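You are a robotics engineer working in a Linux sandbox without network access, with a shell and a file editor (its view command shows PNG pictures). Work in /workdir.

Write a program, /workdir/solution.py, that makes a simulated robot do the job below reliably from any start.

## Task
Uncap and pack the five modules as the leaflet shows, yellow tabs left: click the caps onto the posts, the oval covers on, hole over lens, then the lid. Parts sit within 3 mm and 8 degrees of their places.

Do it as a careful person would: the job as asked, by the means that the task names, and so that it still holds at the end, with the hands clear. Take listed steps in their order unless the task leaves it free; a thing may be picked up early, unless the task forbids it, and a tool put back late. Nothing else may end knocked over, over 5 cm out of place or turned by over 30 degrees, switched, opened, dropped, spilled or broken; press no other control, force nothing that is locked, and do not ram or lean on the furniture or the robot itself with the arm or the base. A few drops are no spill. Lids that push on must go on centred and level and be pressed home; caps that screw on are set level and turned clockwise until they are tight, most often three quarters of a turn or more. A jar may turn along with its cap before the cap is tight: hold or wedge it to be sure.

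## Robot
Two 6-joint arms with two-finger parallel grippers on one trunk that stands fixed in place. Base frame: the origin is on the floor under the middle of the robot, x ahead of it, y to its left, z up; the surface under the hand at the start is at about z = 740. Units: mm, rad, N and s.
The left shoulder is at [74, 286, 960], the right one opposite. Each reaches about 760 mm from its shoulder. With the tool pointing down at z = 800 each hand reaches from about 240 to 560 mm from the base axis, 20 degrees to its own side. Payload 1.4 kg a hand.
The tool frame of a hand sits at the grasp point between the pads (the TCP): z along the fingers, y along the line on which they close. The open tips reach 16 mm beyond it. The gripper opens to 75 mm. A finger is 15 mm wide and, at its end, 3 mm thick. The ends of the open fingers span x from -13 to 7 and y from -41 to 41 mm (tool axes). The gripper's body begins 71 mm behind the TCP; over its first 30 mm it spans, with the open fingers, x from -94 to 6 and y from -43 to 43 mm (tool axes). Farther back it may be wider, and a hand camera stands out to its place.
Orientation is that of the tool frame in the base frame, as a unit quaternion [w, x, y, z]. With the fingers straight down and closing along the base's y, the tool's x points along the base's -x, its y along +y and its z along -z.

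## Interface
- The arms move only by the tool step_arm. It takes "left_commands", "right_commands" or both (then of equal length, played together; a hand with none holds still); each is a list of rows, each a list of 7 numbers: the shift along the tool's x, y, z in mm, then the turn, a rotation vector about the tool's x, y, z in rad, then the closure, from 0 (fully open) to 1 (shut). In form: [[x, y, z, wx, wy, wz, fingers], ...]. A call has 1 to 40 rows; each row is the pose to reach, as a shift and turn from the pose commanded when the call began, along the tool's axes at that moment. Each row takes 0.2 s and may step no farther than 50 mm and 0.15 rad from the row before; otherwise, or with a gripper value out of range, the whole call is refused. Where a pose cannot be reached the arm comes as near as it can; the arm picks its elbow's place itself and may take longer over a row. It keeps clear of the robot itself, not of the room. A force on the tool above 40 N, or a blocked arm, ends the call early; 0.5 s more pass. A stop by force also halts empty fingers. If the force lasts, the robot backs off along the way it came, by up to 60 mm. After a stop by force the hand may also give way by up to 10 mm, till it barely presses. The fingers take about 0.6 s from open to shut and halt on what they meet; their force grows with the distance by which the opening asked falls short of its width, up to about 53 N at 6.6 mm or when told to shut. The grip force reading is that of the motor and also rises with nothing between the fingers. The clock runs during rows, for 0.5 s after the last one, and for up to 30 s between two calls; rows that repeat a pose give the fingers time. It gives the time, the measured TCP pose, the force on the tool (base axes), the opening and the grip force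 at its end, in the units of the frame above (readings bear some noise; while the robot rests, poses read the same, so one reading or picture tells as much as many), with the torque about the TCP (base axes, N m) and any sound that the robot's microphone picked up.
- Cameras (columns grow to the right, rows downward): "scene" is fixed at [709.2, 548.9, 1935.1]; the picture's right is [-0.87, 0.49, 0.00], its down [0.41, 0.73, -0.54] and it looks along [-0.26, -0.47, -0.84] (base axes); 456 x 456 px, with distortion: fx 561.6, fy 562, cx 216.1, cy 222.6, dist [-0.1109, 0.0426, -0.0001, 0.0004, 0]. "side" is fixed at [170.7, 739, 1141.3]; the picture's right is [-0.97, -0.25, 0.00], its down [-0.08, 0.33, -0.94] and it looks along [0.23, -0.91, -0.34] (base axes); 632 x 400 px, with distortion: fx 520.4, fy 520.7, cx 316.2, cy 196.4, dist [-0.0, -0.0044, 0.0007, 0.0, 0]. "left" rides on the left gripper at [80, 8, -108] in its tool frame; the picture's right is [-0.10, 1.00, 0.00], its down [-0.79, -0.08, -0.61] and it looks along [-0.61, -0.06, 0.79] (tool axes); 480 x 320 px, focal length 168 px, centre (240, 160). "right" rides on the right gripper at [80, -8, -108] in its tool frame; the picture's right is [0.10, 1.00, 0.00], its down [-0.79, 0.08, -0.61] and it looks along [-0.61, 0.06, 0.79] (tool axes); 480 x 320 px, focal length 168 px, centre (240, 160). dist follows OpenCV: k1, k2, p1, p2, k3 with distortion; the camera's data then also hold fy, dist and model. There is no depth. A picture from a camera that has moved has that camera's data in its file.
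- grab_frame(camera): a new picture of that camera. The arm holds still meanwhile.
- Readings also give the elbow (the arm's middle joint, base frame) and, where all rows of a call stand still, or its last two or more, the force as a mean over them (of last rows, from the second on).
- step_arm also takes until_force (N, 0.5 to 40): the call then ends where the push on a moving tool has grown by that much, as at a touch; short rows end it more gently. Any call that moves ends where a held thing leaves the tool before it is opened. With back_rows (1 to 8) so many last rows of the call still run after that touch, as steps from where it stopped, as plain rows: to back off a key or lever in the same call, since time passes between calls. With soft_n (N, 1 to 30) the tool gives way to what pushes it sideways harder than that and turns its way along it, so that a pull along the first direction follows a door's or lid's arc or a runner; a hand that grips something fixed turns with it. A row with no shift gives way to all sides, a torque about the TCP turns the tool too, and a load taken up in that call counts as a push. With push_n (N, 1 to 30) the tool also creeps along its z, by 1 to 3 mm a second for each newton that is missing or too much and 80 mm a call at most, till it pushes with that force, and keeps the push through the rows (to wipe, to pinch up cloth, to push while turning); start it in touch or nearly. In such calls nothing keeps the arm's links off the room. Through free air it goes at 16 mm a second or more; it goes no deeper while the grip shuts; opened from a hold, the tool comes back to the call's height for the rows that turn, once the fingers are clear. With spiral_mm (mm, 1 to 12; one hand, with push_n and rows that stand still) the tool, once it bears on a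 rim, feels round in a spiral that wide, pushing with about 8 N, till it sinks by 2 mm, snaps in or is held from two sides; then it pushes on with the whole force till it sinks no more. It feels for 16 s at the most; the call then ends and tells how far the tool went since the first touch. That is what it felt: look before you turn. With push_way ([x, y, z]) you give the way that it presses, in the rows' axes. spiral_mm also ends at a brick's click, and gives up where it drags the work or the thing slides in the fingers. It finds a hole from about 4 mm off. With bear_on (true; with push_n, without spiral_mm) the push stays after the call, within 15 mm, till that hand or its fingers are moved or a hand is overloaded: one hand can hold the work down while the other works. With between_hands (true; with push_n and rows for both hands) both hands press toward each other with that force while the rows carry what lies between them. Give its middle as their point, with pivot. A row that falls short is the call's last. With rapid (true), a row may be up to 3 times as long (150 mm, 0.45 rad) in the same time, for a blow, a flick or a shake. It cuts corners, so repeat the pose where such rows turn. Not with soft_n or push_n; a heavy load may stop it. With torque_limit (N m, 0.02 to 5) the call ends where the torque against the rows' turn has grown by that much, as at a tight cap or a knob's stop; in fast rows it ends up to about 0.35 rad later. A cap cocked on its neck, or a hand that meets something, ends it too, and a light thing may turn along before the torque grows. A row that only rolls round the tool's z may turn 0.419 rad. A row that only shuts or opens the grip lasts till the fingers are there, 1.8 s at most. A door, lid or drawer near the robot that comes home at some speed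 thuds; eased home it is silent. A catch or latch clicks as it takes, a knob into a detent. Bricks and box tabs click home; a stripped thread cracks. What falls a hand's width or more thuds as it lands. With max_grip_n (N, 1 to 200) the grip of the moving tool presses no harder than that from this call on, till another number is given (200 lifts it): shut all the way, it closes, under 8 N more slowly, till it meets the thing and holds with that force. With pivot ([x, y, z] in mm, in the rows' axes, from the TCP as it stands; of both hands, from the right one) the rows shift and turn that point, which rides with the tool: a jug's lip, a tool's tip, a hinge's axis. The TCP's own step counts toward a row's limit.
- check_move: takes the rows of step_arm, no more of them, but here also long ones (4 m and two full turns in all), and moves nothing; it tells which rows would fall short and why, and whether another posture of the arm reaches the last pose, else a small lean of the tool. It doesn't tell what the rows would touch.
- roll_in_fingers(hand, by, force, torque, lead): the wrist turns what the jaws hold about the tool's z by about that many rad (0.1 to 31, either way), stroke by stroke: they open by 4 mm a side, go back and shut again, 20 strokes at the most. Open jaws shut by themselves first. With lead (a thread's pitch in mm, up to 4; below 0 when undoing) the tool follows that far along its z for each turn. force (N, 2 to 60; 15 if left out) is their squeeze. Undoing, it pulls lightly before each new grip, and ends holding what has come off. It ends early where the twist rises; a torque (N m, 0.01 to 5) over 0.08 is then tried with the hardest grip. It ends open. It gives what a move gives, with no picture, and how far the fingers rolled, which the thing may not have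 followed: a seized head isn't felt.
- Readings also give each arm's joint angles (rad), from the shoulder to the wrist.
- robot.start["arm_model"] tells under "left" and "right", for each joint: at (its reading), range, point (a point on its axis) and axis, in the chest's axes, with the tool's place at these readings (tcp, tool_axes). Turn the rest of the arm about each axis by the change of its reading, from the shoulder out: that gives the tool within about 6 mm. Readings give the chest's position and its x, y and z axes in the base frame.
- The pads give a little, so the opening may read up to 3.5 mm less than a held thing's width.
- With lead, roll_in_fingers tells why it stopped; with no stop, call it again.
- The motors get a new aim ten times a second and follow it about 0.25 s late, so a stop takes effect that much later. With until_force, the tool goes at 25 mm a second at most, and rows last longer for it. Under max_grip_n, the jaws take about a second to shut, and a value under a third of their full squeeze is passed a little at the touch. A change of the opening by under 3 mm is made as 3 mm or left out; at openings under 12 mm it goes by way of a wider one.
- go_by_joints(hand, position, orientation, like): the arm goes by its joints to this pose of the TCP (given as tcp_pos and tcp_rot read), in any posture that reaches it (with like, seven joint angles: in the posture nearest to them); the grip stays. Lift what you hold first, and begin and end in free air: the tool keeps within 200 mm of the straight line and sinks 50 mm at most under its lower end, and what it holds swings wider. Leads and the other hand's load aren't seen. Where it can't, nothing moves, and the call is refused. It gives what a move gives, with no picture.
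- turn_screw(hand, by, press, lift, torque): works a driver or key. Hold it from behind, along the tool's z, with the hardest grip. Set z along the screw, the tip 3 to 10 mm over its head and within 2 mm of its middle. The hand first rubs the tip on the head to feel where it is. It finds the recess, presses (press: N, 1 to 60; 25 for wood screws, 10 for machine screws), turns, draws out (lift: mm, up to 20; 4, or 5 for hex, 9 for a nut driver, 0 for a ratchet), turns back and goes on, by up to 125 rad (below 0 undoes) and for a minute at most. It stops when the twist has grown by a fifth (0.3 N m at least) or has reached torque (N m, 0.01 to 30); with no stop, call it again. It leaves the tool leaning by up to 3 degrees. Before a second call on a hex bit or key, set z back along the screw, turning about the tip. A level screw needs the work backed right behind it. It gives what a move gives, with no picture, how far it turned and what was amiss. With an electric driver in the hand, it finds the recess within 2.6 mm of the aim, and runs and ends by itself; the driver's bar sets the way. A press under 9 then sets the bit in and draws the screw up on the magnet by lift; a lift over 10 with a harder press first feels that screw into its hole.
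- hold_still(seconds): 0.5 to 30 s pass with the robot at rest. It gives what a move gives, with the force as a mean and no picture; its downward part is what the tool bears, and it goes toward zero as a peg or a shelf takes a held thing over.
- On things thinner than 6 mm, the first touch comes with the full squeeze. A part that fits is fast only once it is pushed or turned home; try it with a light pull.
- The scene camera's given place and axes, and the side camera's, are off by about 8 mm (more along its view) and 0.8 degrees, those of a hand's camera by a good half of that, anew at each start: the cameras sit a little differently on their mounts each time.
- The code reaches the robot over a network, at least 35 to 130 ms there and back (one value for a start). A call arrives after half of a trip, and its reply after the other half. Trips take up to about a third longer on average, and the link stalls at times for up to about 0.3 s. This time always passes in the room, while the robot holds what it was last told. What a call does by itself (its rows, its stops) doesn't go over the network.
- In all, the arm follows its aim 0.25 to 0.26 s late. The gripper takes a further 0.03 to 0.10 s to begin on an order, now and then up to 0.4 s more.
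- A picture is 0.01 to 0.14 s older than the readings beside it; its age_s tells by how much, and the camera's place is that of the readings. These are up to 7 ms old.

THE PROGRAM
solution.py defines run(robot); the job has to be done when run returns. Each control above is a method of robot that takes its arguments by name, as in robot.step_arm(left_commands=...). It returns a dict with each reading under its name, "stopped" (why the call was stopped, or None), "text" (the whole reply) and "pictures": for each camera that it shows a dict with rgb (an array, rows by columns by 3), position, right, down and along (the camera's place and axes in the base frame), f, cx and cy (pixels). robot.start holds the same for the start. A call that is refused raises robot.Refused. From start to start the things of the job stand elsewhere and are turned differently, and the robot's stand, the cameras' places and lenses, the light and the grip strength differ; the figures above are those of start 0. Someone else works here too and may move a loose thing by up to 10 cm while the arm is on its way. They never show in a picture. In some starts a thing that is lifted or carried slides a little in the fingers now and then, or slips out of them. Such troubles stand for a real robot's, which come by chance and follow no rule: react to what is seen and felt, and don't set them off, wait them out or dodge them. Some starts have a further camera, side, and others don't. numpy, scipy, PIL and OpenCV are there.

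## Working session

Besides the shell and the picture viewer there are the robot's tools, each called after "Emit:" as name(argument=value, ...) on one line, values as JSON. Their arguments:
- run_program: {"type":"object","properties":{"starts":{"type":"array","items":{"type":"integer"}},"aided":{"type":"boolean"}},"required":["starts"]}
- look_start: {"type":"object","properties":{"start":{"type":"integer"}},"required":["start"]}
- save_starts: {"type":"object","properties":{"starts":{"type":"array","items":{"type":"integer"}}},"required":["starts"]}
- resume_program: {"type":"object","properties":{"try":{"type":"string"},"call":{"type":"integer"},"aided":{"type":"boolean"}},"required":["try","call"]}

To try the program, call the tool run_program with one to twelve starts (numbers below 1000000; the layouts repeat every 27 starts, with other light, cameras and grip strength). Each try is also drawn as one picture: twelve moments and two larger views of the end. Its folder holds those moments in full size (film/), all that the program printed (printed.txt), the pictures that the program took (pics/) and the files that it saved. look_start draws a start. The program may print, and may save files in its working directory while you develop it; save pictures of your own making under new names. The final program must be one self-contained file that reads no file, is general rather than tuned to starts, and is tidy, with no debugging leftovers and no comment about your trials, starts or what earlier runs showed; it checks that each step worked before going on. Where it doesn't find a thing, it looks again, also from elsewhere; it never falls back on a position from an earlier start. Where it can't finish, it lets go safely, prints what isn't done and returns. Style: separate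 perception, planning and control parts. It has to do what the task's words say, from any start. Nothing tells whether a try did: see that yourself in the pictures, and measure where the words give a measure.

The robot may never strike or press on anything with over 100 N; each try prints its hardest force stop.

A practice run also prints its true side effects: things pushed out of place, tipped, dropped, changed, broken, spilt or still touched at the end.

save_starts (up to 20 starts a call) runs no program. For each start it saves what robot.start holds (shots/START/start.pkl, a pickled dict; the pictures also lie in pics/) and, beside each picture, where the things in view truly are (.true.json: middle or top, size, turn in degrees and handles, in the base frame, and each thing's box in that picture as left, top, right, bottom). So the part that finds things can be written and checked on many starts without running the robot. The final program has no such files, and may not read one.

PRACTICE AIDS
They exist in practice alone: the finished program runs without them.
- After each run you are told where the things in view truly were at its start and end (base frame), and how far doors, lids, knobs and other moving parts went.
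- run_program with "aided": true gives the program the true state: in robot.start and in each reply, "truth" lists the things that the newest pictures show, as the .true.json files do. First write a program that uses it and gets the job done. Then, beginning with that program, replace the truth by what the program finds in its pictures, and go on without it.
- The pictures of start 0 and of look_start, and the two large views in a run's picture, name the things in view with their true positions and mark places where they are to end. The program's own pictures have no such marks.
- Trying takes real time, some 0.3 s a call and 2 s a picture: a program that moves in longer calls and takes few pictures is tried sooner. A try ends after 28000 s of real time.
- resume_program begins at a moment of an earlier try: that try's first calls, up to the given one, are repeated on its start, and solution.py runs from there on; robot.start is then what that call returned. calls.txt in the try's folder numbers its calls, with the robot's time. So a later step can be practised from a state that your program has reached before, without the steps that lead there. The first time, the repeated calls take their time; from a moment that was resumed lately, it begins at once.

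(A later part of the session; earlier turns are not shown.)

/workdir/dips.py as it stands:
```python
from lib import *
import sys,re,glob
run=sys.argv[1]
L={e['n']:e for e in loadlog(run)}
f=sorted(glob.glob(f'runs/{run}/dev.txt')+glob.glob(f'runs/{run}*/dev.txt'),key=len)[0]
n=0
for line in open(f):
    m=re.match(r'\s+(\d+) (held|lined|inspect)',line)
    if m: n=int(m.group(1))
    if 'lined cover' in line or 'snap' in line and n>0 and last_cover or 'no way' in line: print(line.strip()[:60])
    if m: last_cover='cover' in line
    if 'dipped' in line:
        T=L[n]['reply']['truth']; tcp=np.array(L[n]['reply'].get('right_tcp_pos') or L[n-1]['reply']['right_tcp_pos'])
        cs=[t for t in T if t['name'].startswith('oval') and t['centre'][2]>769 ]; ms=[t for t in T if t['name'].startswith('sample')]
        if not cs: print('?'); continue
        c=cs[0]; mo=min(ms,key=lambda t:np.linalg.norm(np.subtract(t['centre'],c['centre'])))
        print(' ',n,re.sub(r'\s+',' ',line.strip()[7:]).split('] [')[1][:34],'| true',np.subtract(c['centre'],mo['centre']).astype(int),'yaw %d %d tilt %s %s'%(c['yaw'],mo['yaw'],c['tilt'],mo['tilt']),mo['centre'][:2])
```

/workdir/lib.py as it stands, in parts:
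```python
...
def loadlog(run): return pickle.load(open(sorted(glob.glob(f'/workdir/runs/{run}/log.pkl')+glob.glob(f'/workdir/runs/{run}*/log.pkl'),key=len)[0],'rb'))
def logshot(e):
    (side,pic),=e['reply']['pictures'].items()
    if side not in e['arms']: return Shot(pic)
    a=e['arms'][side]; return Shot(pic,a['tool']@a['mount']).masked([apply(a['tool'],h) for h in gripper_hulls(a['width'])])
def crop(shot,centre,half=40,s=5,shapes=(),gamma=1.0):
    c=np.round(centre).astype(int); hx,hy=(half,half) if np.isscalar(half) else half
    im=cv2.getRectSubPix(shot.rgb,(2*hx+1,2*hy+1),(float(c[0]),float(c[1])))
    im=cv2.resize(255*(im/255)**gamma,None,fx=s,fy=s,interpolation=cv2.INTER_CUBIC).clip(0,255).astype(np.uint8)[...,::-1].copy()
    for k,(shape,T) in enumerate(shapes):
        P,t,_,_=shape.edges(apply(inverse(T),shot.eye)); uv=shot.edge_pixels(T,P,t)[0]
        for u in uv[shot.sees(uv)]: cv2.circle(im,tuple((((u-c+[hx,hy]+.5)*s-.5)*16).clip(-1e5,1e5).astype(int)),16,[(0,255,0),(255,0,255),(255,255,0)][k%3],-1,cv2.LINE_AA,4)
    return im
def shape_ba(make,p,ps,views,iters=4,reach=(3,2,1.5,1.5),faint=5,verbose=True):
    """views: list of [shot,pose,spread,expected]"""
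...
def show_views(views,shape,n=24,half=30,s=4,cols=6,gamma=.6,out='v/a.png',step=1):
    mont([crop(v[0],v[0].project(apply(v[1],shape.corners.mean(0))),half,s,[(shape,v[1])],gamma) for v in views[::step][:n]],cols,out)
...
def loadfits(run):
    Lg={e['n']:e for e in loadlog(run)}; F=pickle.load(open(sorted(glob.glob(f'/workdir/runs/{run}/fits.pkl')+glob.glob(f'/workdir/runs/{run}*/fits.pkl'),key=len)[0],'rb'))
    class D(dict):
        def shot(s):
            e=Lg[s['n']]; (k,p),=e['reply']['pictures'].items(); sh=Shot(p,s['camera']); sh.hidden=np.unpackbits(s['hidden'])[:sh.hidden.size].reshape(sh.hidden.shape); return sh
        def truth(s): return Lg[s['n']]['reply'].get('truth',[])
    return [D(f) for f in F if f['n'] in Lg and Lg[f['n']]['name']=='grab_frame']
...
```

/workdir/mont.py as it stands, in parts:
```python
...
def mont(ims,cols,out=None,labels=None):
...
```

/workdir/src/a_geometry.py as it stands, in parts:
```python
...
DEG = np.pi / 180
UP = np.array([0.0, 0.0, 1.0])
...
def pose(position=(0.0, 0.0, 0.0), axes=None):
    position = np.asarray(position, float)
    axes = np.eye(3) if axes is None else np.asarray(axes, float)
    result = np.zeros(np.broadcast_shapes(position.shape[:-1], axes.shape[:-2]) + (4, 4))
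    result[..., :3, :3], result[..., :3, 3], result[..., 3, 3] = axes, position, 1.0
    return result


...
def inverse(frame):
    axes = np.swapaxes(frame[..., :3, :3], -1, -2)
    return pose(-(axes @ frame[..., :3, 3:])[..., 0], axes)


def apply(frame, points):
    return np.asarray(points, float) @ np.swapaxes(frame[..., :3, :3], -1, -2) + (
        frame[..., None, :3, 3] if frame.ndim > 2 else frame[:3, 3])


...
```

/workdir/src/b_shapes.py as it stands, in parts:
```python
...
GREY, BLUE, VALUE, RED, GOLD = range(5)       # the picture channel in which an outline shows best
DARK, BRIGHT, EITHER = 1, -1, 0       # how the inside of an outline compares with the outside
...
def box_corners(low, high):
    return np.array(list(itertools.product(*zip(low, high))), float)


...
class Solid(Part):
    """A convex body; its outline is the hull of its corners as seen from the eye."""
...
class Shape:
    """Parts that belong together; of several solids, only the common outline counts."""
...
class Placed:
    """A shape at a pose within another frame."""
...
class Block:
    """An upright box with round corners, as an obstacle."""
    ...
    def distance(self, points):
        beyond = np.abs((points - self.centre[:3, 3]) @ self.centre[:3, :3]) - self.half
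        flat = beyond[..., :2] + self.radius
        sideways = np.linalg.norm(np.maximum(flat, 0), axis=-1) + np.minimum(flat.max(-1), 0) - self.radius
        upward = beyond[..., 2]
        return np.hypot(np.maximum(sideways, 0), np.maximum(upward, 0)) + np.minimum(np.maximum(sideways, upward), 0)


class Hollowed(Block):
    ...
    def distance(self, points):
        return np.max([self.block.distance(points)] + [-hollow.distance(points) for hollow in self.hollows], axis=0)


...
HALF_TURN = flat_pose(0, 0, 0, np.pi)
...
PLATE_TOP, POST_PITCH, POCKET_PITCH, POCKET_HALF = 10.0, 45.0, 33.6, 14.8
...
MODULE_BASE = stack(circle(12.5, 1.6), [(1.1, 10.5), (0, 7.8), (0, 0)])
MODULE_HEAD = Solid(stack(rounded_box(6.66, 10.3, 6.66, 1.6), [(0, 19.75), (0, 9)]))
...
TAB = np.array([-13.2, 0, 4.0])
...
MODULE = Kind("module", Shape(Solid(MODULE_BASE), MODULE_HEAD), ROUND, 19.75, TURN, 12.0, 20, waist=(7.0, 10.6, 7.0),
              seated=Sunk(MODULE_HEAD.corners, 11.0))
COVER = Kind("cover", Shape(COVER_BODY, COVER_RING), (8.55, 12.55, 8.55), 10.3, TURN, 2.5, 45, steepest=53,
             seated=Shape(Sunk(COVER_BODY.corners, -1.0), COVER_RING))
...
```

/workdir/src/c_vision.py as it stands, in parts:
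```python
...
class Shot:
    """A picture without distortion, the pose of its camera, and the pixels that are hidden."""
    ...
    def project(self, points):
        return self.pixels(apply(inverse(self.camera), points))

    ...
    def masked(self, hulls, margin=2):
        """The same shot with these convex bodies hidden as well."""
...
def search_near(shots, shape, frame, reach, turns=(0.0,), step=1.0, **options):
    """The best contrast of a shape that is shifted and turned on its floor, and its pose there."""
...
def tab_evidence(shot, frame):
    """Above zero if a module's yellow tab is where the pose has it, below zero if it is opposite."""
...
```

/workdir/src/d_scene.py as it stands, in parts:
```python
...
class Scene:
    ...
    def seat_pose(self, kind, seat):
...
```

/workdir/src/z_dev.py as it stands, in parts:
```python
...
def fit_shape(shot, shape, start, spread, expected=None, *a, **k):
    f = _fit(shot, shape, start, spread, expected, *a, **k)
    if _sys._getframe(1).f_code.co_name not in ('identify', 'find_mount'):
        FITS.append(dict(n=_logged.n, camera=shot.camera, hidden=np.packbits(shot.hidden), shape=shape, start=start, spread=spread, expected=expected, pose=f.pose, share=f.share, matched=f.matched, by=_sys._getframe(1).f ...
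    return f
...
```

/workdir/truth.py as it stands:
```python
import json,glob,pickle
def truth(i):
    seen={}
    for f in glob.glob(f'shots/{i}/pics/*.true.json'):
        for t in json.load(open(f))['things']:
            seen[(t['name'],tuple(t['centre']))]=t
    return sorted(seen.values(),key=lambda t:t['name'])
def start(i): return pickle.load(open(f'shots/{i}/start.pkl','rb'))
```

```bash
cd /workdir; cat > t7.py <<'E'
from lib import *
L=loadlog('038_start5')
P=[e for e in L if e['name']=='grab_frame' and e['args']['camera']=='right']
ims=[];lab=[]
for n in (1113,1117,1123,1280,1284,1290):
    e=min(P,key=lambda e:abs(e['n']-n)); sh=logshot(e); a=e['arms']['right']
    c=sh.project(apply(a['tool'],[0,0,22]))
    ims.append(crop(sh,c,(52,46),4,(),0.6)); lab.append('%d z%.0f'%(e['n'],a['tool'][2,3]))
mont(ims,3,'v/a.png',lab)
E
python t7.py; python dips.py 038_start5 | cut -c1-120
```

```text
1001 lined cover [393.4 -85.5 772.4] yaw -90 err [-0.5  1.5 
  1018 -0.23 0.47 0.42 -0.88 -0.22 0.13 | true [-1  3 15] yaw -91 -91 tilt 1 1 [395.0, -88.0]
  1020 -0.52 1.02 0.11 -0.71 -0.12 0.07 | true [-2  3 15] yaw -91 -91 tilt 1 1 [396.0, -88.0]
  1031  0.25 0.46 0.5 -1.33 -0.47 -0.06 | true [-2  2 15] yaw -91 -91 tilt 2 1 [396.0, -88.0]
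  1033  0.13 0.79 0.09 -1.27 -0.47 -0.17 | true [-2  2 15] yaw -91 -92 tilt 2 1 [396.0, -87.0]
  1037  0.8 0.28 0.31 -1.71 -0.83 -0.33 | true [-2  2 15] yaw -91 -92 tilt 2 1 [396.0, -88.0]
  1039  0.27 1.15 -0.01 -1.74 -0.83 -0.46 | true [-1  1 15] yaw -91 -92 tilt 2 2 [396.0, -87.0]
  1048 -1.25 0.45 0.49 -2.08 -1.2 -0.39 | true [-2  3 15] yaw -91 -92 tilt 3 1 [396.0, -87.0]
  1050 -1.19 0.35 -0.15 -2.08 -1.21 -0.47 | true [-2  3 15] yaw -91 -92 tilt 3 1 [396.0, -87.0]
  1058 -0.44 1.42 0.35 -2.6 -1.46 -0.88 | true [ 0  3 15] yaw -91 -92 tilt 3 1 [395.0, -88.0]
  1060 -0.4 1.27 -0.06 -2.55 -1.45 -0.98 | true [ 0  3 15] yaw -91 -92 tilt 3 1 [395.0, -88.0]
  1077  0.2 -0.72 0.11 -3.18 -1.87 -1.39 | true [-1  2 15] yaw -91 -92 tilt 4 2 [394.0, -88.0]
  1079  0.11 -0.43 0.01 -3.12 -1.84 -1.49 | true [-1  2 15] yaw -91 -93 tilt 4 2 [394.0, -88.0]
TROUBLE the cover finds no way onto its seat
1121 lined cover [395.  -19.  772.5] yaw -89 err [1.1 0.  0.
  1131 -0.23 0.16 0.61 -0.23 -0.22 -0.16 | true [ 1  1 15] yaw -91 -91 tilt 2 1 [394.0, -19.0]
  1133 -0.37 0.36 0.23 -0.04 -0.18 -0.26 | true [ 1  1 15] yaw -91 -91 tilt 2 1 [394.0, -19.0]
  1139 -0.4 0.51 0.7 -0.38 -0.41 -0.58 | true [ 2  1 15] yaw -91 -91 tilt 2 1 [394.0, -19.0]
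  1141 -0.37 0.51 0.31 -0.45 -0.41 -0.71 | true [ 2  1 15] yaw -91 -91 tilt 2 1 [394.0, -19.0]
  1152  1.95 -0.66 0.96 -1.19 -0.95 -1.19 | true [ 0 -1 16] yaw -91 -91 tilt 2 0 [394.0, -19.0]
  1154  1.97 -0.67 0.87 -0.99 -0.91 -1.31 | true [ 0 -1 15] yaw -91 -91 tilt 2 1 [394.0, -19.0]
  1163 -1.66 -0.17 0.38 -1.47 -1.23 -1.3  | true [ 1  3 15] yaw -91 -91 tilt 3 0 [394.0, -20.0]
  1165 -1.58 -0.21 -0.04 -1.49 -1.26 -1.4 | true [ 1  3 15] yaw -91 -91 tilt 3 0 [394.0, -20.0]
  1175 -0.27 1.33 0.44 -1.74 -1.61 -1.97 | true [ 2  2 15] yaw -91 -91 tilt 3 1 [394.0, -20.0]
  1177 -0.3 1.42 0.31 -1.55 -1.57 -2.09 | true [ 2  2 15] yaw -91 -91 tilt 3 1 [394.0, -20.0]
  1186 -0.23 -1.16 0.76 -2.44 -2.06 -2.11 | true [ 1  2 15] yaw -91 -91 tilt 4 1 [393.0, -20.0]
  1188 -0.22 -1.29 0.44 -2.52 -2.08 -2.24 | true [ 0  2 15] yaw -91 -91 tilt 4 1 [394.0, -20.0]
TROUBLE the cover finds no way onto its seat
1288 lined cover [394.6 -19.8 772.7] yaw -90 err [0.6 0.1 0.
  1303 -0.18 0.37 0.25 -0.06 0.16 -0.15 | true [-1  0 15] yaw -90 -91 tilt 1 2 [396.0, -20.0]
  1305 -0.18 0.62 -0.14 0.07 0.16 -0.31 | true [ 0  0 14] yaw -90 -91 tilt 1 2 [396.0, -20.0]
  1326  0.38 -0.18 0.96 -0.38 -0.18 -0.49 | true [-1  0 15] yaw -90 -92 tilt 1 1 [396.0, -20.0]
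  1328  0.47 -0.2 0.82 -0.42 -0.18 -0.57 | true [-1  0 15] yaw -90 -92 tilt 1 1 [396.0, -20.0]
  1339  0.83 0.49 1.35 -0.85 -0.55 -0.87 | true [ 0 -1 15] yaw -90 -92 tilt 1 1 [395.0, -19.0]
  1341  0.66 0.25 0.89 -0.87 -0.61 -0.85 | true [ 0 -1 15] yaw -90 -92 tilt 1 1 [395.0, -19.0]
  1356 -1.34 0.07 0.87 -1.08 -0.89 -0.74 | true [ 0  1 15] yaw -90 -92 tilt 1 1 [395.0, -19.0]
  1358 -1.28 0.04 0.57 -1.07 -0.91 -0.83 | true [ 0  1 15] yaw -90 -92 tilt 1 1 [395.0, -19.0]
  1379 -0.61 1.66 0.74 -1.35 -1.19 -1.39 | true [ 2  2 15] yaw -90 -91 tilt 2 1 [394.0, -21.0]
  1381 -0.62 1.69 0.58 -1.22 -1.17 -1.48 | true [ 2  2 15] yaw -90 -91 tilt 2 1 [394.0, -21.0]
  1392 -0.23 -1.04 1. -1.91 -1.7 -1.19 | true [ 1  2 15] yaw -90 -91 tilt 3 1 [393.0, -21.0]
  1394  0.1 -1.35 0.2 -1.87 -1.79 -1.27 | true [ 0  1 14] yaw -90 -91 tilt 3 1 [393.0, -21.0]
TROUBLE the cover finds no way onto its seat
1451 lined cover [394.9 -88.2 772.5] yaw -89 err [ 1.  -0.1 
  1456 -0.58 1.26 0.56 -0.38 -0.33 1.14 | true [ 1  1 15] yaw -89 -92 tilt 1 1 [394.0, -89.0]
  1458 -0.7 1.49 0.22 -0.36 -0.28 1.11 | true [ 2  2 15] yaw -89 -92 tilt 1 1 [394.0, -89.0]
  1466  0.08 0.54 0.67 -1.03 -0.65 1.15 | true [ 0  1 15] yaw -89 -92 tilt 1 0 [394.0, -89.0]
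?
# 1472 step_arm None ['heard: snap']
1511 lined cover [396.7 -53.5 773.5] yaw -90 err [ 0.7 -0.5 
  1521  1.44 -2.21 -4.52 -0.39 -0.4 0.79 | true [0 0 9] yaw -90 -91 tilt 0 0 [394.0, -55.0]
# 1524 step_arm None ['heard: snap']
1554 lined cover [395.  -20.3 772.3] yaw -90 err [ 1.  -1.3 
  1564 -1.39 1.2 0.35 0.24 0.19 0.21 | true [ 1  1 15] yaw -89 -92 tilt 1 0 [395.0, -20.0]
  1566 -2.69 2.67 -0.09 0.52 0.17 0.09 | true [ 1  1 15] yaw -89 -91 tilt 1 0 [396.0, -19.0]
  1572  0.04 -0.01 -0.04 -0.5 -0.38 0.18 | true [-1 -1 15] yaw -89 -92 tilt 1 2 [396.0, -19.0]
  1574 -0.1 0.15 -0.22 -0.5 -0.34 0.15 | true [-1 -1 15] yaw -89 -91 tilt 1 2 [396.0, -19.0]
  1583  0.68 0.37 -0. -1.21 -0.79 -0.05 | true [ 0 -1 15] yaw -89 -92 tilt 2 1 [395.0, -20.0]
  1585  0.68 0.61 -0.57 -1.2 -0.83 -0.17 | true [ 0 -1 15] yaw -89 -92 tilt 2 1 [395.0, -20.0]
  1598  0.62 -1.42 -4.08 -2.34 -1.71 0.01 | true [0 0 9] yaw -89 -91 tilt 3 2 [393.0, -21.0]
# 1602 step_arm None ['heard: snap']
1630 lined cover [396.6  47.4 772.9] yaw -90 err [-0.4 -0.6 
  1635 -0.62 0.79 1.04 -0.09 0.26 -0.31 | true [ 1  1 15] yaw -90 -91 tilt 1 1 [396.0, 47.0]
  1637 -0.69 0.93 0.86 -0.1 0.26 -0.32 | true [ 1  1 15] yaw -90 -91 tilt 1 1 [396.0, 47.0]
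  1650 -0.01 -0.35 1.01 -0.45 -0.27 -0.24 | true [ 1  0 15] yaw -90 -90 tilt 1 1 [395.0, 47.0]
  1652  0.06 -0.4 0.72 -0.51 -0.29 -0.28 | true [ 1  0 15] yaw -90 -90 tilt 1 1 [395.0, 47.0]
  1669  0.49 0.82 0.97 -0.99 -0.84 -0.54 | true [ 2  1 15] yaw -90 -90 tilt 1 1 [395.0, 46.0]
  1671  0.1 1.23 0.68 -1.2 -1.05 -0.54 | true [ 2  1 15] yaw -90 -90 tilt 2 1 [396.0, 46.0]
  1684 -1.18 0.42 1.21 -1.76 -1.78 -0.39 | true [ 2  3 15] yaw -90 -90 tilt 2 0 [395.0, 46.0]
  1686 -1.13 0.39 0.5 -1.71 -1.86 -0.4  | true [ 2  3 15] yaw -90 -90 tilt 2 0 [395.0, 46.0]
  1700 -0.05 1.1 0.34 -2.21 -2.34 -0.6  | true [ 3  2 14] yaw -90 -88 tilt 3 1 [395.0, 46.0]
  1702 -0.14 1.2 0.17 -2.14 -2.36 -0.65 | true [ 3  2 14] yaw -90 -88 tilt 3 1 [395.0, 46.0]
  1713 -2.45 1.48 0.73 -2.33 -2.79 -0.48 | true [ 3  4 15] yaw -90 -88 tilt 4 0 [395.0, 46.0]
  1715 -2.5 1.61 0.64 -2.34 -2.81 -0.51 | true [ 3  4 15] yaw -90 -88 tilt 4 0 [395.0, 46.0]
TROUBLE the cover finds no way onto its seat
1752 lined cover [395.6  47.  772.9] yaw -90 err [0.6 0.  1.
  1761 -0.75 0.6 0.82 0.17 0.07 0.13 | true [ 0  2 15] yaw -90 -89 tilt 2 1 [395.0, 46.0]
  1763 -0.68 0.63 0.6 0.2 0.05 0.16 | true [ 0  1 15] yaw -90 -89 tilt 2 1 [395.0, 46.0]
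?
# 1786 step_arm None ['heard: snap']
```

View /workdir/v/a.png

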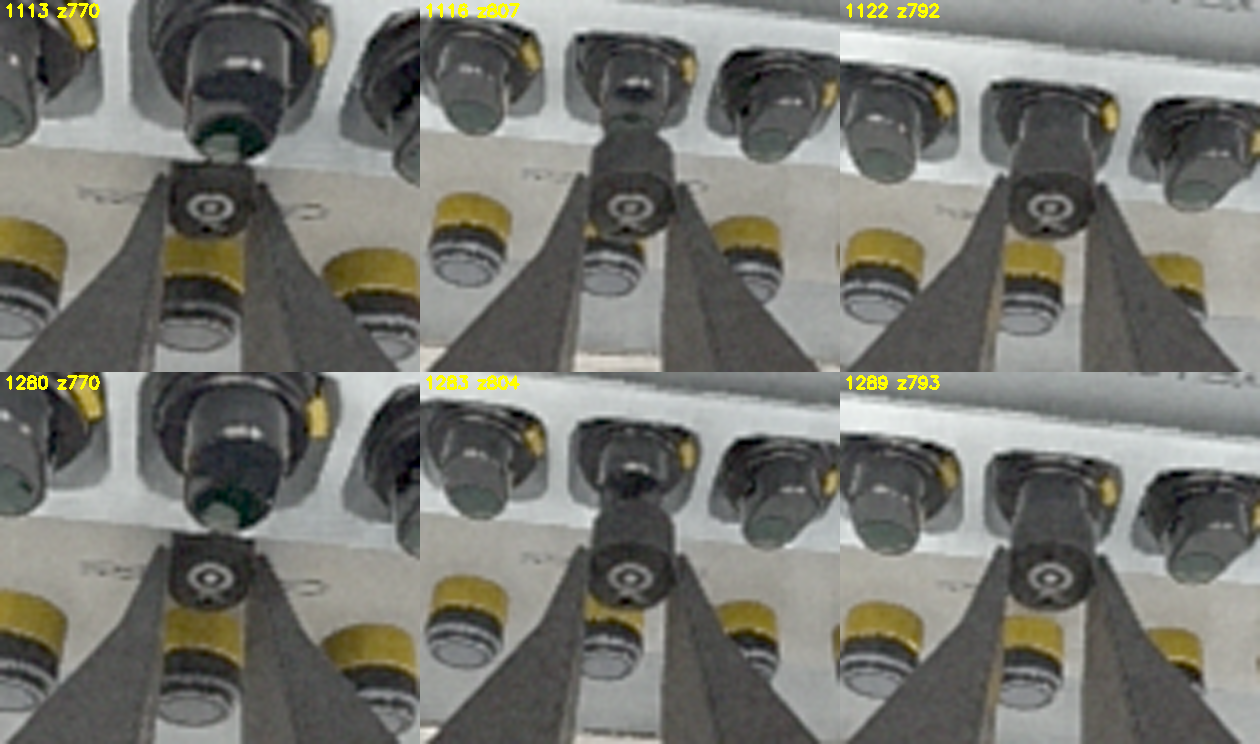

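```bash
cd /workdir; sed -n 60,90p lib.py; cat > t8.py <<'E'
from lib import *
L={e['n']:e for e in loadlog('038_start5')}
F=pickle.load(open('runs/038_start5/fits.pkl','rb'))
def shot_of(f):
    (side,pic),=L[f['n']]['reply']['pictures'].items(); s=Shot(pic,f['camera']); s.hidden=np.unpackbits(f['hidden'])[:320*480].reshape(320,480); return s
# free modules seen close
V=[]
for f in F:
    if f['by']=='refine' and isinstance(f['shape'],Shape) and len(f['shape'].parts)==2 and len(f['shape'].corners)==len(MODULE.shape.corners) and L[f['n']]['name']=='grab_frame' and f['share']>.8:
        eye=apply(inverse(f['pose']),f['camera'][:3,3])
        if np.linalg.norm(eye)<175 and abs(f['pose'][2,2]-1)<.01: V.append((f,eye))
print(len(V))
ims=[];lab=[]
for f,eye in V[::3][:24]:
    s=shot_of(f); ims.append(crop(s,s.project(apply(f['pose'],[0,0,8])),26,4,[(MODULE.shape,f['pose'])],.6)); lab.append('%d %d %d'%(f['n'],np.arctan2(eye[1],eye[0])/DEG,np.arctan2(np.hypot(*eye[:2]),eye[2])/DEG))
mont(ims,6,'v/a.png',lab)
E
python t8.py
```

```text
for _k,_v in list(globals().items()):
    if isinstance(_v,type) or _k=='_kind': setattr(_m,_k,_v)
def loadfits(run):
    Lg={e['n']:e for e in loadlog(run)}; F=pickle.load(open(sorted(glob.glob(f'/workdir/runs/{run}/fits.pkl')+glob.glob(f'/workdir/runs/{run}*/fits.pkl'),key=len)[0],'rb'))
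    class D(dict):
        def shot(s):
            e=Lg[s['n']]; (k,p),=e['reply']['pictures'].items(); sh=Shot(p,s['camera']); sh.hidden=np.unpackbits(s['hidden'])[:sh.hidden.size].reshape(sh.hidden.shape); return sh
        def truth(s): return Lg[s['n']]['reply'].get('truth',[])
    return [D(f) for f in F if f['n'] in Lg and Lg[f['n']]['name']=='grab_frame']
def show_fits(F,half=30,s=5,cols=6,gamma=.6,start=False):
    ims=[]
    for f in F:
        sh=f.shot(); ims.append(crop(sh,sh.project(apply(f['pose'],f['shape'].corners.mean(0))),half,s,[(f['shape'],f['pose'])]+([(f['shape'],f['start'])] if start else []),gamma))
    mont(ims,cols,'v/a.png',['%d %.2f %d'%(f['n'],f['share'],f['matched']) for f in F])
def ck(run,n):
    return pickle.load(open(glob.glob(f'/workdir/runs/{run}*/ck{n}.pkl')[0],'rb'))[0]
def dbg(*a): print(*a)
def show(*a): pass
def checkpoint(*a,**k): pass
14
```

View /workdir/v/a.png

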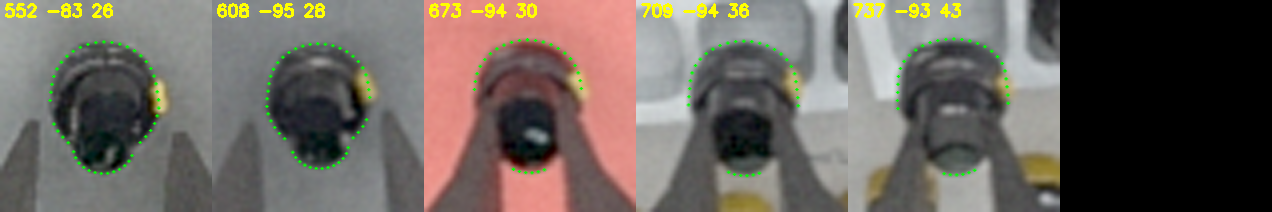

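```bash
cd /workdir; cat > t8.py <<'E'
from lib import *
V=[]
for run in ('038_start5','038_start0','029_start24','036_start2'):
  try: F=loadfits(run)
  except Exception as e: print(run,e); continue
  for f in F:
    if f['by']=='refine' and isinstance(f['shape'],Shape) and len(f['shape'].corners)==len(MODULE.shape.corners) and f['share']>.75:
        eye=apply(inverse(f['pose']),f['camera'][:3,3])
        if np.linalg.norm(eye)<200 and f['pose'][2,2]>.99:
            s=f.shot(); T=f['pose']; ev=tab_evidence(s,T)
            if ev<-.1: T=T@HALF_TURN
            eye=apply(inverse(T),s.eye)
            if abs(ev)>.1 and eye[0]<0.15*np.hypot(*eye[:2]): V.append([s,T,[.3,.3,.3,.005,.005,.03],T])
print(len(V))
def make(p):
    a,w,z0,z1,b=p
    return Shape(Solid(MODULE_BASE),MODULE_HEAD,Placed(Shape(Solid(box_corners((-a,-w,z0),(-b,w,z1)),24,GOLD,BRIGHT)),np.eye(4)))
p=shape_ba(make,[13.7,3.5,2,7,12],[1,2,2,2,.5],V,iters=6)
show_views(V,make(p),n=24,half=24,s=4,step=max(1,len(V)//24))
E
python t8.py
```

```text
17
0 [13.71  2.9   1.55  8.82 11.77] mad 0.31 share 0.80
5 [13.7   3.81  3.21  9.69 11.43] mad 0.25 share 0.82
  sd [0.05 0.36 0.5  0.62 0.06]
```

View /workdir/v/a.png

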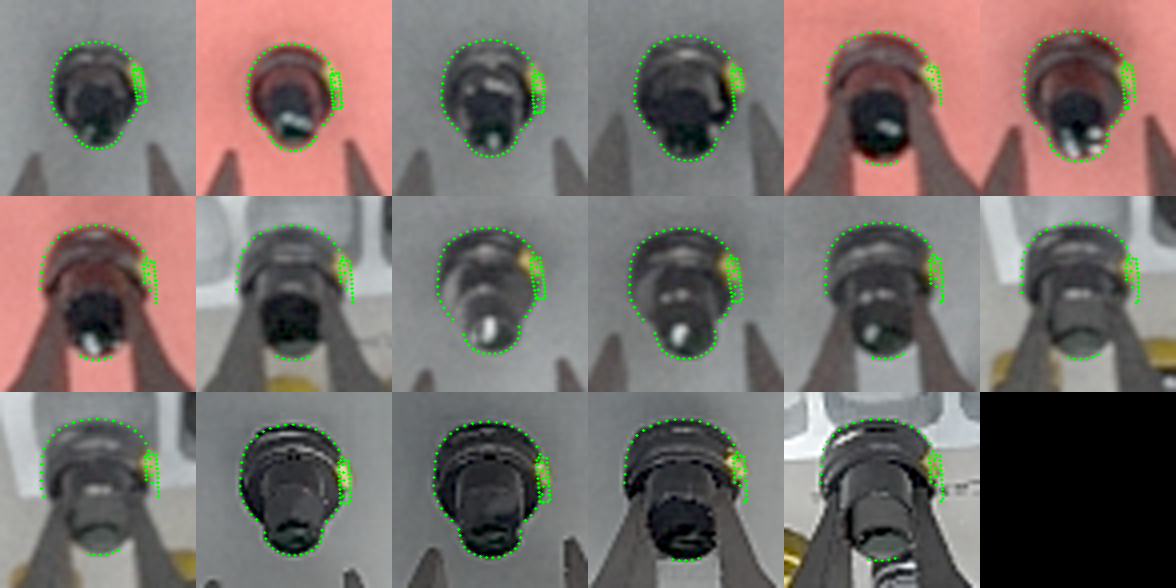

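```bash
cd /workdir; cat > t9.py <<'E'
from lib import *
F=loadfits('038_start5')
ims=[];lab=[]
for n0 in (1001,1121,1288,1451,1511,1554,1630,1752):
    job,v=pickle.load(open(f'runs/038_start5/ck{n0}.pkl','rb')); arm=job.right; goal=v['goal']
    mod=min((t for t in job.scene.things if t.kind is MODULE),key=lambda t:np.linalg.norm(t.place-goal[:3,3]))
    fs=[f for f in F if n0-32<f['n']<=n0 and f['by']=='refine' and len(f['shape'].corners)==len(COVER.shape.corners)]
    for f in fs:
        h=f['pose'][:3,3]-goal[:3,3]
        if h[2]<-13 or h[2]>30 or h[0]<-5 or (h[2]<15 and h[0]<20): continue
        s=f.shot(); s=s.masked([apply(f['pose'],COVER.shape.corners)],1)
        st=search_near([s],MODULE.seated,mod.pose,2.5)[1]
        g=fit_shape(s,MODULE.seated,st,[2,2,.1,.002,.002,.002],mod.pose,(2,1.5))
        T=min((t for t in f.truth() if t['name'].startswith('sample')),key=lambda t:np.linalg.norm(t['centre']-mod.place))
        eye=s.eye-mod.place
        print(f['n'],h.round(0),'view %.0f'%(np.arctan2(np.hypot(*eye[:2]),eye[2])/DEG),'fit-inspect',(g.pose-mod.pose)[:2,3],g.matched,'%.2f'%g.share,'sd',np.sqrt(np.diag(np.linalg.inv(g.information[:2,:2]+1e-3*np.eye(2)))),'vs true',(g.pose[:2,3]-T['centre'][:2]))
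        ims.append(crop(s,s.project(apply(mod.pose,[0,0,18])),30,4,[(MODULE.seated,g.pose),(COVER.shape,f['pose'])],.6)); lab.append(f['n'])
mont(ims[:15],5,'v/a.png',lab)
E
python t9.py
```

```text
977 [  34. -199.  -12.] view 32 fit-inspect [0. 0.] 0 0.00 sd [31.62 31.62] vs true [-1.14  2.54]
977 [  28. -294.  -12.] view 54 fit-inspect [0. 0.] 0 0.00 sd [31.62 31.62] vs true [-1.14  2.54]
990 [ 182. -290.  -10.] view 69 fit-inspect [0. 0.] 0 0.00 sd [31.62 31.62] vs true [-1.14  2.54]
992 [ 40. -35.  -3.] view 40 fit-inspect [ 2.17 -1.46] 14 1.00 sd [0.19 0.21] vs true [1.04 1.07]
997 [ 0.  4. 24.] view 41 fit-inspect [ 2.58 -1.95] 4 1.00 sd [1.09 1.07] vs true [1.45 0.58]
1108 [153. -28.   2.] view 65 fit-inspect [-3.54  1.68] 29 0.97 sd [0.32 0.46] vs true [-2.31  2.16]
1111 [36. -1. -5.] view 37 fit-inspect [-0.25 -0.25] 7 1.00 sd [0.2  0.24] vs true [0.98 0.23]
1116 [-1.  0. 24.] view 42 fit-inspect [0. 0.] 0 0.00 sd [31.62 31.62] vs true [1.23 0.49]
1260 [  35. -264.  -11.] view 48 fit-inspect [0. 0.] 0 0.00 sd [31.62 31.62] vs true [0.69 0.15]
1265 [  34. -264.  -12.] view 68 fit-inspect [0. 0.] 0 0.00 sd [31.62 31.62] vs true [0.69 0.15]
1267 [  35. -264.  -12.] view 73 fit-inspect [0. 0.] 0 0.00 sd [31.62 31.62] vs true [0.69 0.15]
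1269 [  35. -264.  -12.] view 75 fit-inspect [0. 0.] 0 0.00 sd [31.62 31.62] vs true [0.69 0.15]
1275 [  35. -264.   11.] view 73 fit-inspect [-2.49 -0.45] 8 0.73 sd [3.37 0.57] vs true [-1.8 -0.3]
1278 [36. -1. -6.] view 36 fit-inspect [ 0.19 -0.34] 6 1.00 sd [0.2  0.26] vs true [ 0.88 -0.2 ]
1283 [-2. -0. 21.] view 42 fit-inspect [0. 0.] 0 0.00 sd [31.62 31.62] vs true [0.69 0.15]
1443 [ 38. -32.  -1.] view 33 fit-inspect [-0.43 -0.08] 6 1.00 sd [0.48 0.19] vs true [0.87 0.89]
1448 [ 1.  2. 18.] view 37 fit-inspect [0. 0.] 0 0.00 sd [31.62 31.62] vs true [1.3  0.97]
1482 [  31. -329.  -13.] view 55 fit-inspect [0. 0.] 0 0.00 sd [31.62 31.62] vs true [1.33 0.31]
1484 [  31. -329.  -12.] view 61 fit-inspect [0. 0.] 0 0.00 sd [31.62 31.62] vs true [1.33 0.31]
1486 [  31. -329.  -12.] view 64 fit-inspect [0. 0.] 0 0.00 sd [31.62 31.62] vs true [1.33 0.31]
1498 [  29. -331.   11.] view 61 fit-inspect [0. 0.] 0 0.00 sd [31.62 31.62] vs true [1.33 0.31]
1505 [-2. -4. 17.] view 37 fit-inspect [0. 0.] 0 0.00 sd [31.62 31.62] vs true [1.33 0.31]
1549 [ 4. -3. 21.] view 36 fit-inspect [0. 0.] 0 0.00 sd [31.62 31.62] vs true [1.15 0.71]
1623 [35. 35. -4.] view 32 fit-inspect [-0.03 -0.88] 7 1.00 sd [0.44 0.19] vs true [ 1.31 -0.65]
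1628 [ 0. -0. 22.] view 36 fit-inspect [0. 0.] 0 0.00 sd [31.62 31.62] vs true [1.34 0.22]
1743 [36. 34. -5.] view 32 fit-inspect [ 0.09 -1.14] 7 1.00 sd [0.43 0.18] vs true [ 0.7  -0.43]
1748 [-0.  1. 23.] view 36 fit-inspect [0. 0.] 0 0.00 sd [31.62 31.62] vs true [0.61 0.71]
```

View /workdir/v/a.png

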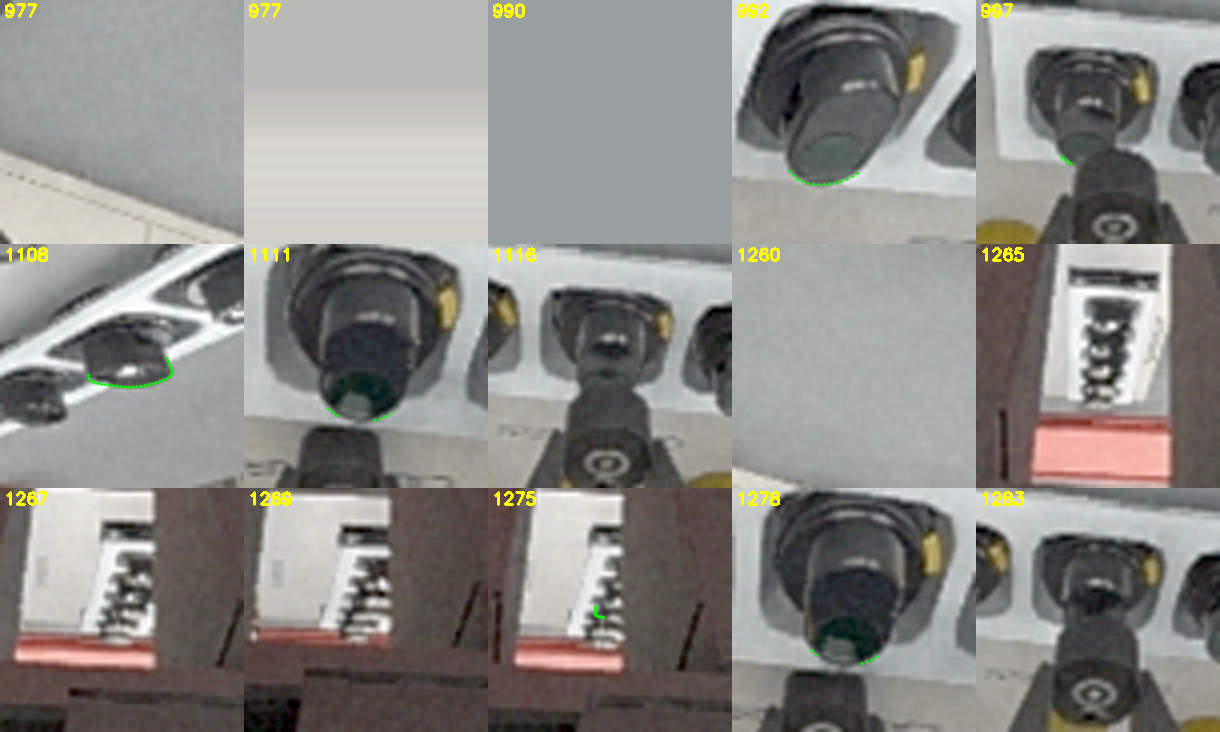

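```bash
cd /workdir; cat > t9.py <<'E'
from lib import *
import sys
POCKET=Block(np.eye(4), POCKET_HALF, POCKET_HALF, 40, 8.2)
class InPocket:
    def __init__(s,shape,off): s.shape=shape; s.corners=shape.corners; s.off=off
    def edges(s,eye):
        e=s.shape.edges(eye); p=e[0]
        c=eye+(p-eye)*(eye[2]-11)/(eye[2]-p[:,2:]); d=POCKET.distance(c+s.off+20*UP-c[:,2:]*UP)
        keep=((d<-1.0)|((d>1.2)&(p[:,2]>11)))&(np.linalg.norm((p-TAB)[:,:2],axis=1)>4.5)
        return [v[keep] for v in e]
FULL=Shape(Solid(MODULE_BASE,70),Solid(MODULE_HEAD.corners,70))
ims=[];lab=[]
for run,cks in (('038_start5',(1121,1630)),('029_start24',(235,))):
  F=loadfits(run)
  for n0 in cks:
    job,v=pickle.load(open(f'runs/{run}/ck{n0}.pkl','rb')); arm=job.right; goal=v['goal']
    mod=min((t for t in job.scene.things if t.kind.name=='module'),key=lambda t:np.linalg.norm(t.place-goal[:3,3]))
    pocket=job.scene.seat_pose(MODULE,mod.seat)
    fs=[f for f in F if n0-14<f['n']<=n0+45 and f['by']=='refine' and len(f['shape'].corners)==len(COVER.shape.corners)]
    P=mod.pose; k=0
    for f in fs:
        h=f['pose'][:3,3]-goal[:3,3]
        if np.linalg.norm(h)>60: continue
        s=f.shot(); s=s.masked([apply(f['pose'],COVER.shape.corners)],1)
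        sh=InPocket(FULL,apply(inverse(pocket),P[:3,3])*[1,1,0])
        st=search_near([s],sh,P,2,step=.5,blur=.8)[1]
        g=fit_shape(s,sh,st,[2,2,.1,.002,.002,.002],P,(2,1.5)); P=g.pose
        T=min((t for t in f.truth() if t['name'].startswith('sample')),key=lambda t:np.linalg.norm(t['centre']-mod.place))
        print(f['n'],h.round(0),'fit',g.pose[:2,3],g.matched,'%.2f'%g.share,'sd',np.sqrt(np.diag(np.linalg.inv(g.information[:2,:2]+1e-3*np.eye(2)))),'true',T['centre'][:2])
        if k<5: ims.append(crop(s,s.project(apply(mod.pose,[0,0,12])),30,4,[(sh,g.pose)],.6)); lab.append(f['n'])
        k+=1
mont(ims[:15],5,'v/a.png',lab)
E
python t9.py
```

```text
1111 [36. -1. -5.] fit [394.92 -18.66] 32 0.89 sd [0.07 0.18] true [394.0, -19.0]
1116 [-1.  0. 24.] fit [394.81 -18.91] 16 0.64 sd [0.16 0.41] true [394.0, -19.0]
1118 [ 0.  1. 12.] fit [395.36 -19.07] 13 0.81 sd [0.19 0.44] true [394.0, -19.0]
1122 [-0. -0. 10.] fit [395.18 -19.04] 12 0.92 sd [0.21 0.63] true [394.0, -19.0]
1129 [0. 0. 9.] fit [394.85 -19.06] 13 1.00 sd [0.19 0.56] true [394.0, -19.0]
1131 [0. 0. 8.] fit [394.48 -19.09] 13 1.00 sd [0.2  0.59] true [394.0, -19.0]
1133 [0. 0. 8.] fit [394.96 -18.99] 12 1.00 sd [0.21 0.62] true [394.0, -19.0]
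1135 [-0. -0. 12.] fit [393.76 -19.93] 11 0.69 sd [0.29 0.66] true [395.0, -19.0]
1137 [ 1.  1. 10.] fit [395.52 -19.17] 12 1.00 sd [0.2  0.51] true [395.0, -19.0]
1139 [1. 0. 8.] fit [395.45 -19.16] 13 1.00 sd [0.18 0.54] true [394.0, -19.0]
1141 [1. 0. 8.] fit [395.26 -19.09] 13 1.00 sd [0.19 0.54] true [394.0, -19.0]
1143 [ 0. -0. 12.] fit [393.36 -20.45] 12 0.71 sd [0.22 0.61] true [395.0, -19.0]
1150 [ 1. -0. 11.] fit [394.49 -19.22] 13 1.00 sd [0.23 0.57] true [394.0, -19.0]
1152 [-1. -2.  9.] fit [393.64 -19.99] 9 0.75 sd [0.21 0.72] true [394.0, -19.0]
1154 [-1. -2.  9.] fit [393.87 -19.9 ] 9 0.90 sd [0.23 0.9 ] true [394.0, -19.0]
1156 [-3. -4. 11.] fit [394.79 -19.82] 8 0.73 sd [0.19 0.65] true [394.0, -20.0]
1161 [ 0.  2. 10.] fit [394.45 -20.2 ] 11 0.79 sd [0.2  0.49] true [394.0, -20.0]
1163 [-0.  2.  8.] fit [393.81 -20.06] 12 0.92 sd [0.19 0.48] true [394.0, -20.0]
1165 [-0.  2.  8.] fit [393.35 -20.03] 12 0.92 sd [0.2  0.51] true [394.0, -20.0]
1623 [35. 35. -4.] fit [396.24  46.49] 39 0.81 sd [0.09 0.13] true [395.0, 47.0]
1628 [ 0. -0. 22.] fit [395.52  46.03] 13 0.46 sd [0.22 0.33] true [395.0, 47.0]
1630 [ 0.  0. 10.] fit [394.78  44.74] 12 0.71 sd [0.17 0.62] true [395.0, 47.0]
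1631 [ 0.  0. 10.] fit [394.29  44.23] 4 0.57 sd [1.24 2.58] true [395.0, 47.0]
1633 [ 0.  0. 10.] fit [393.21  44.15] 4 0.80 sd [1.21 2.26] true [395.0, 47.0]
1635 [1. 1. 9.] fit [393.38  43.37] 1 0.25 sd [ 5.03 10.11] true [396.0, 47.0]
1637 [1. 1. 9.] fit [392.28  40.69] 2 0.29 sd [0.41 2.45] true [396.0, 47.0]
1639 [-1. -1. 11.] fit [392.28  39.84] 1 1.00 sd [ 0.36 31.62] true [396.0, 47.0]
1644 [ 1.  1. 10.] fit [392.28  39.84] 0 0.00 sd [31.62 31.62] true [395.0, 47.0]
1648 [0. 0. 9.] fit [392.28  39.84] 0 0.00 sd [31.62 31.62] true [395.0, 47.0]
1650 [-0.  0.  9.] fit [392.28  39.84] 0 0.00 sd [31.62 31.62] true [395.0, 47.0]
1652 [-0. -0.  8.] fit [392.28  39.84] 0 0.00 sd [31.62 31.62] true [395.0, 47.0]
1654 [-1. -1. 12.] fit [392.28  39.84] 0 0.00 sd [31.62 31.62] true [395.0, 47.0]
1661 [ 3.  2. 12.] fit [390.66  40.29] 4 0.80 sd [0.31 0.49] true [395.0, 46.0]
1667 [ 0. -1. 10.] fit [390.66  40.29] 0 0.00 sd [31.62 31.62] true [395.0, 46.0]
1669 [ 1. -0.  9.] fit [390.66  40.29] 0 0.00 sd [31.62 31.62] true [395.0, 46.0]
1671 [ 1. -0.  8.] fit [390.66  40.29] 0 0.00 sd [31.62 31.62] true [396.0, 46.0]
1673 [ 0. -1. 12.] fit [391.    41.14] 1 1.00 sd [12.09 29.22] true [396.0, 46.0]
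226 [-0.  1. 34.] fit [344.23 -20.39] 19 0.63 sd [0.16 0.32] true [345.0, -21.0]
228 [-0.  1. 18.] fit [343.4  -21.96] 10 0.59 sd [0.4  0.62] true [345.0, -21.0]
242 [-0. -0.  1.] fit [344.59 -22.45] 4 0.36 sd [0.82 1.45] true [345.0, -22.0]
```

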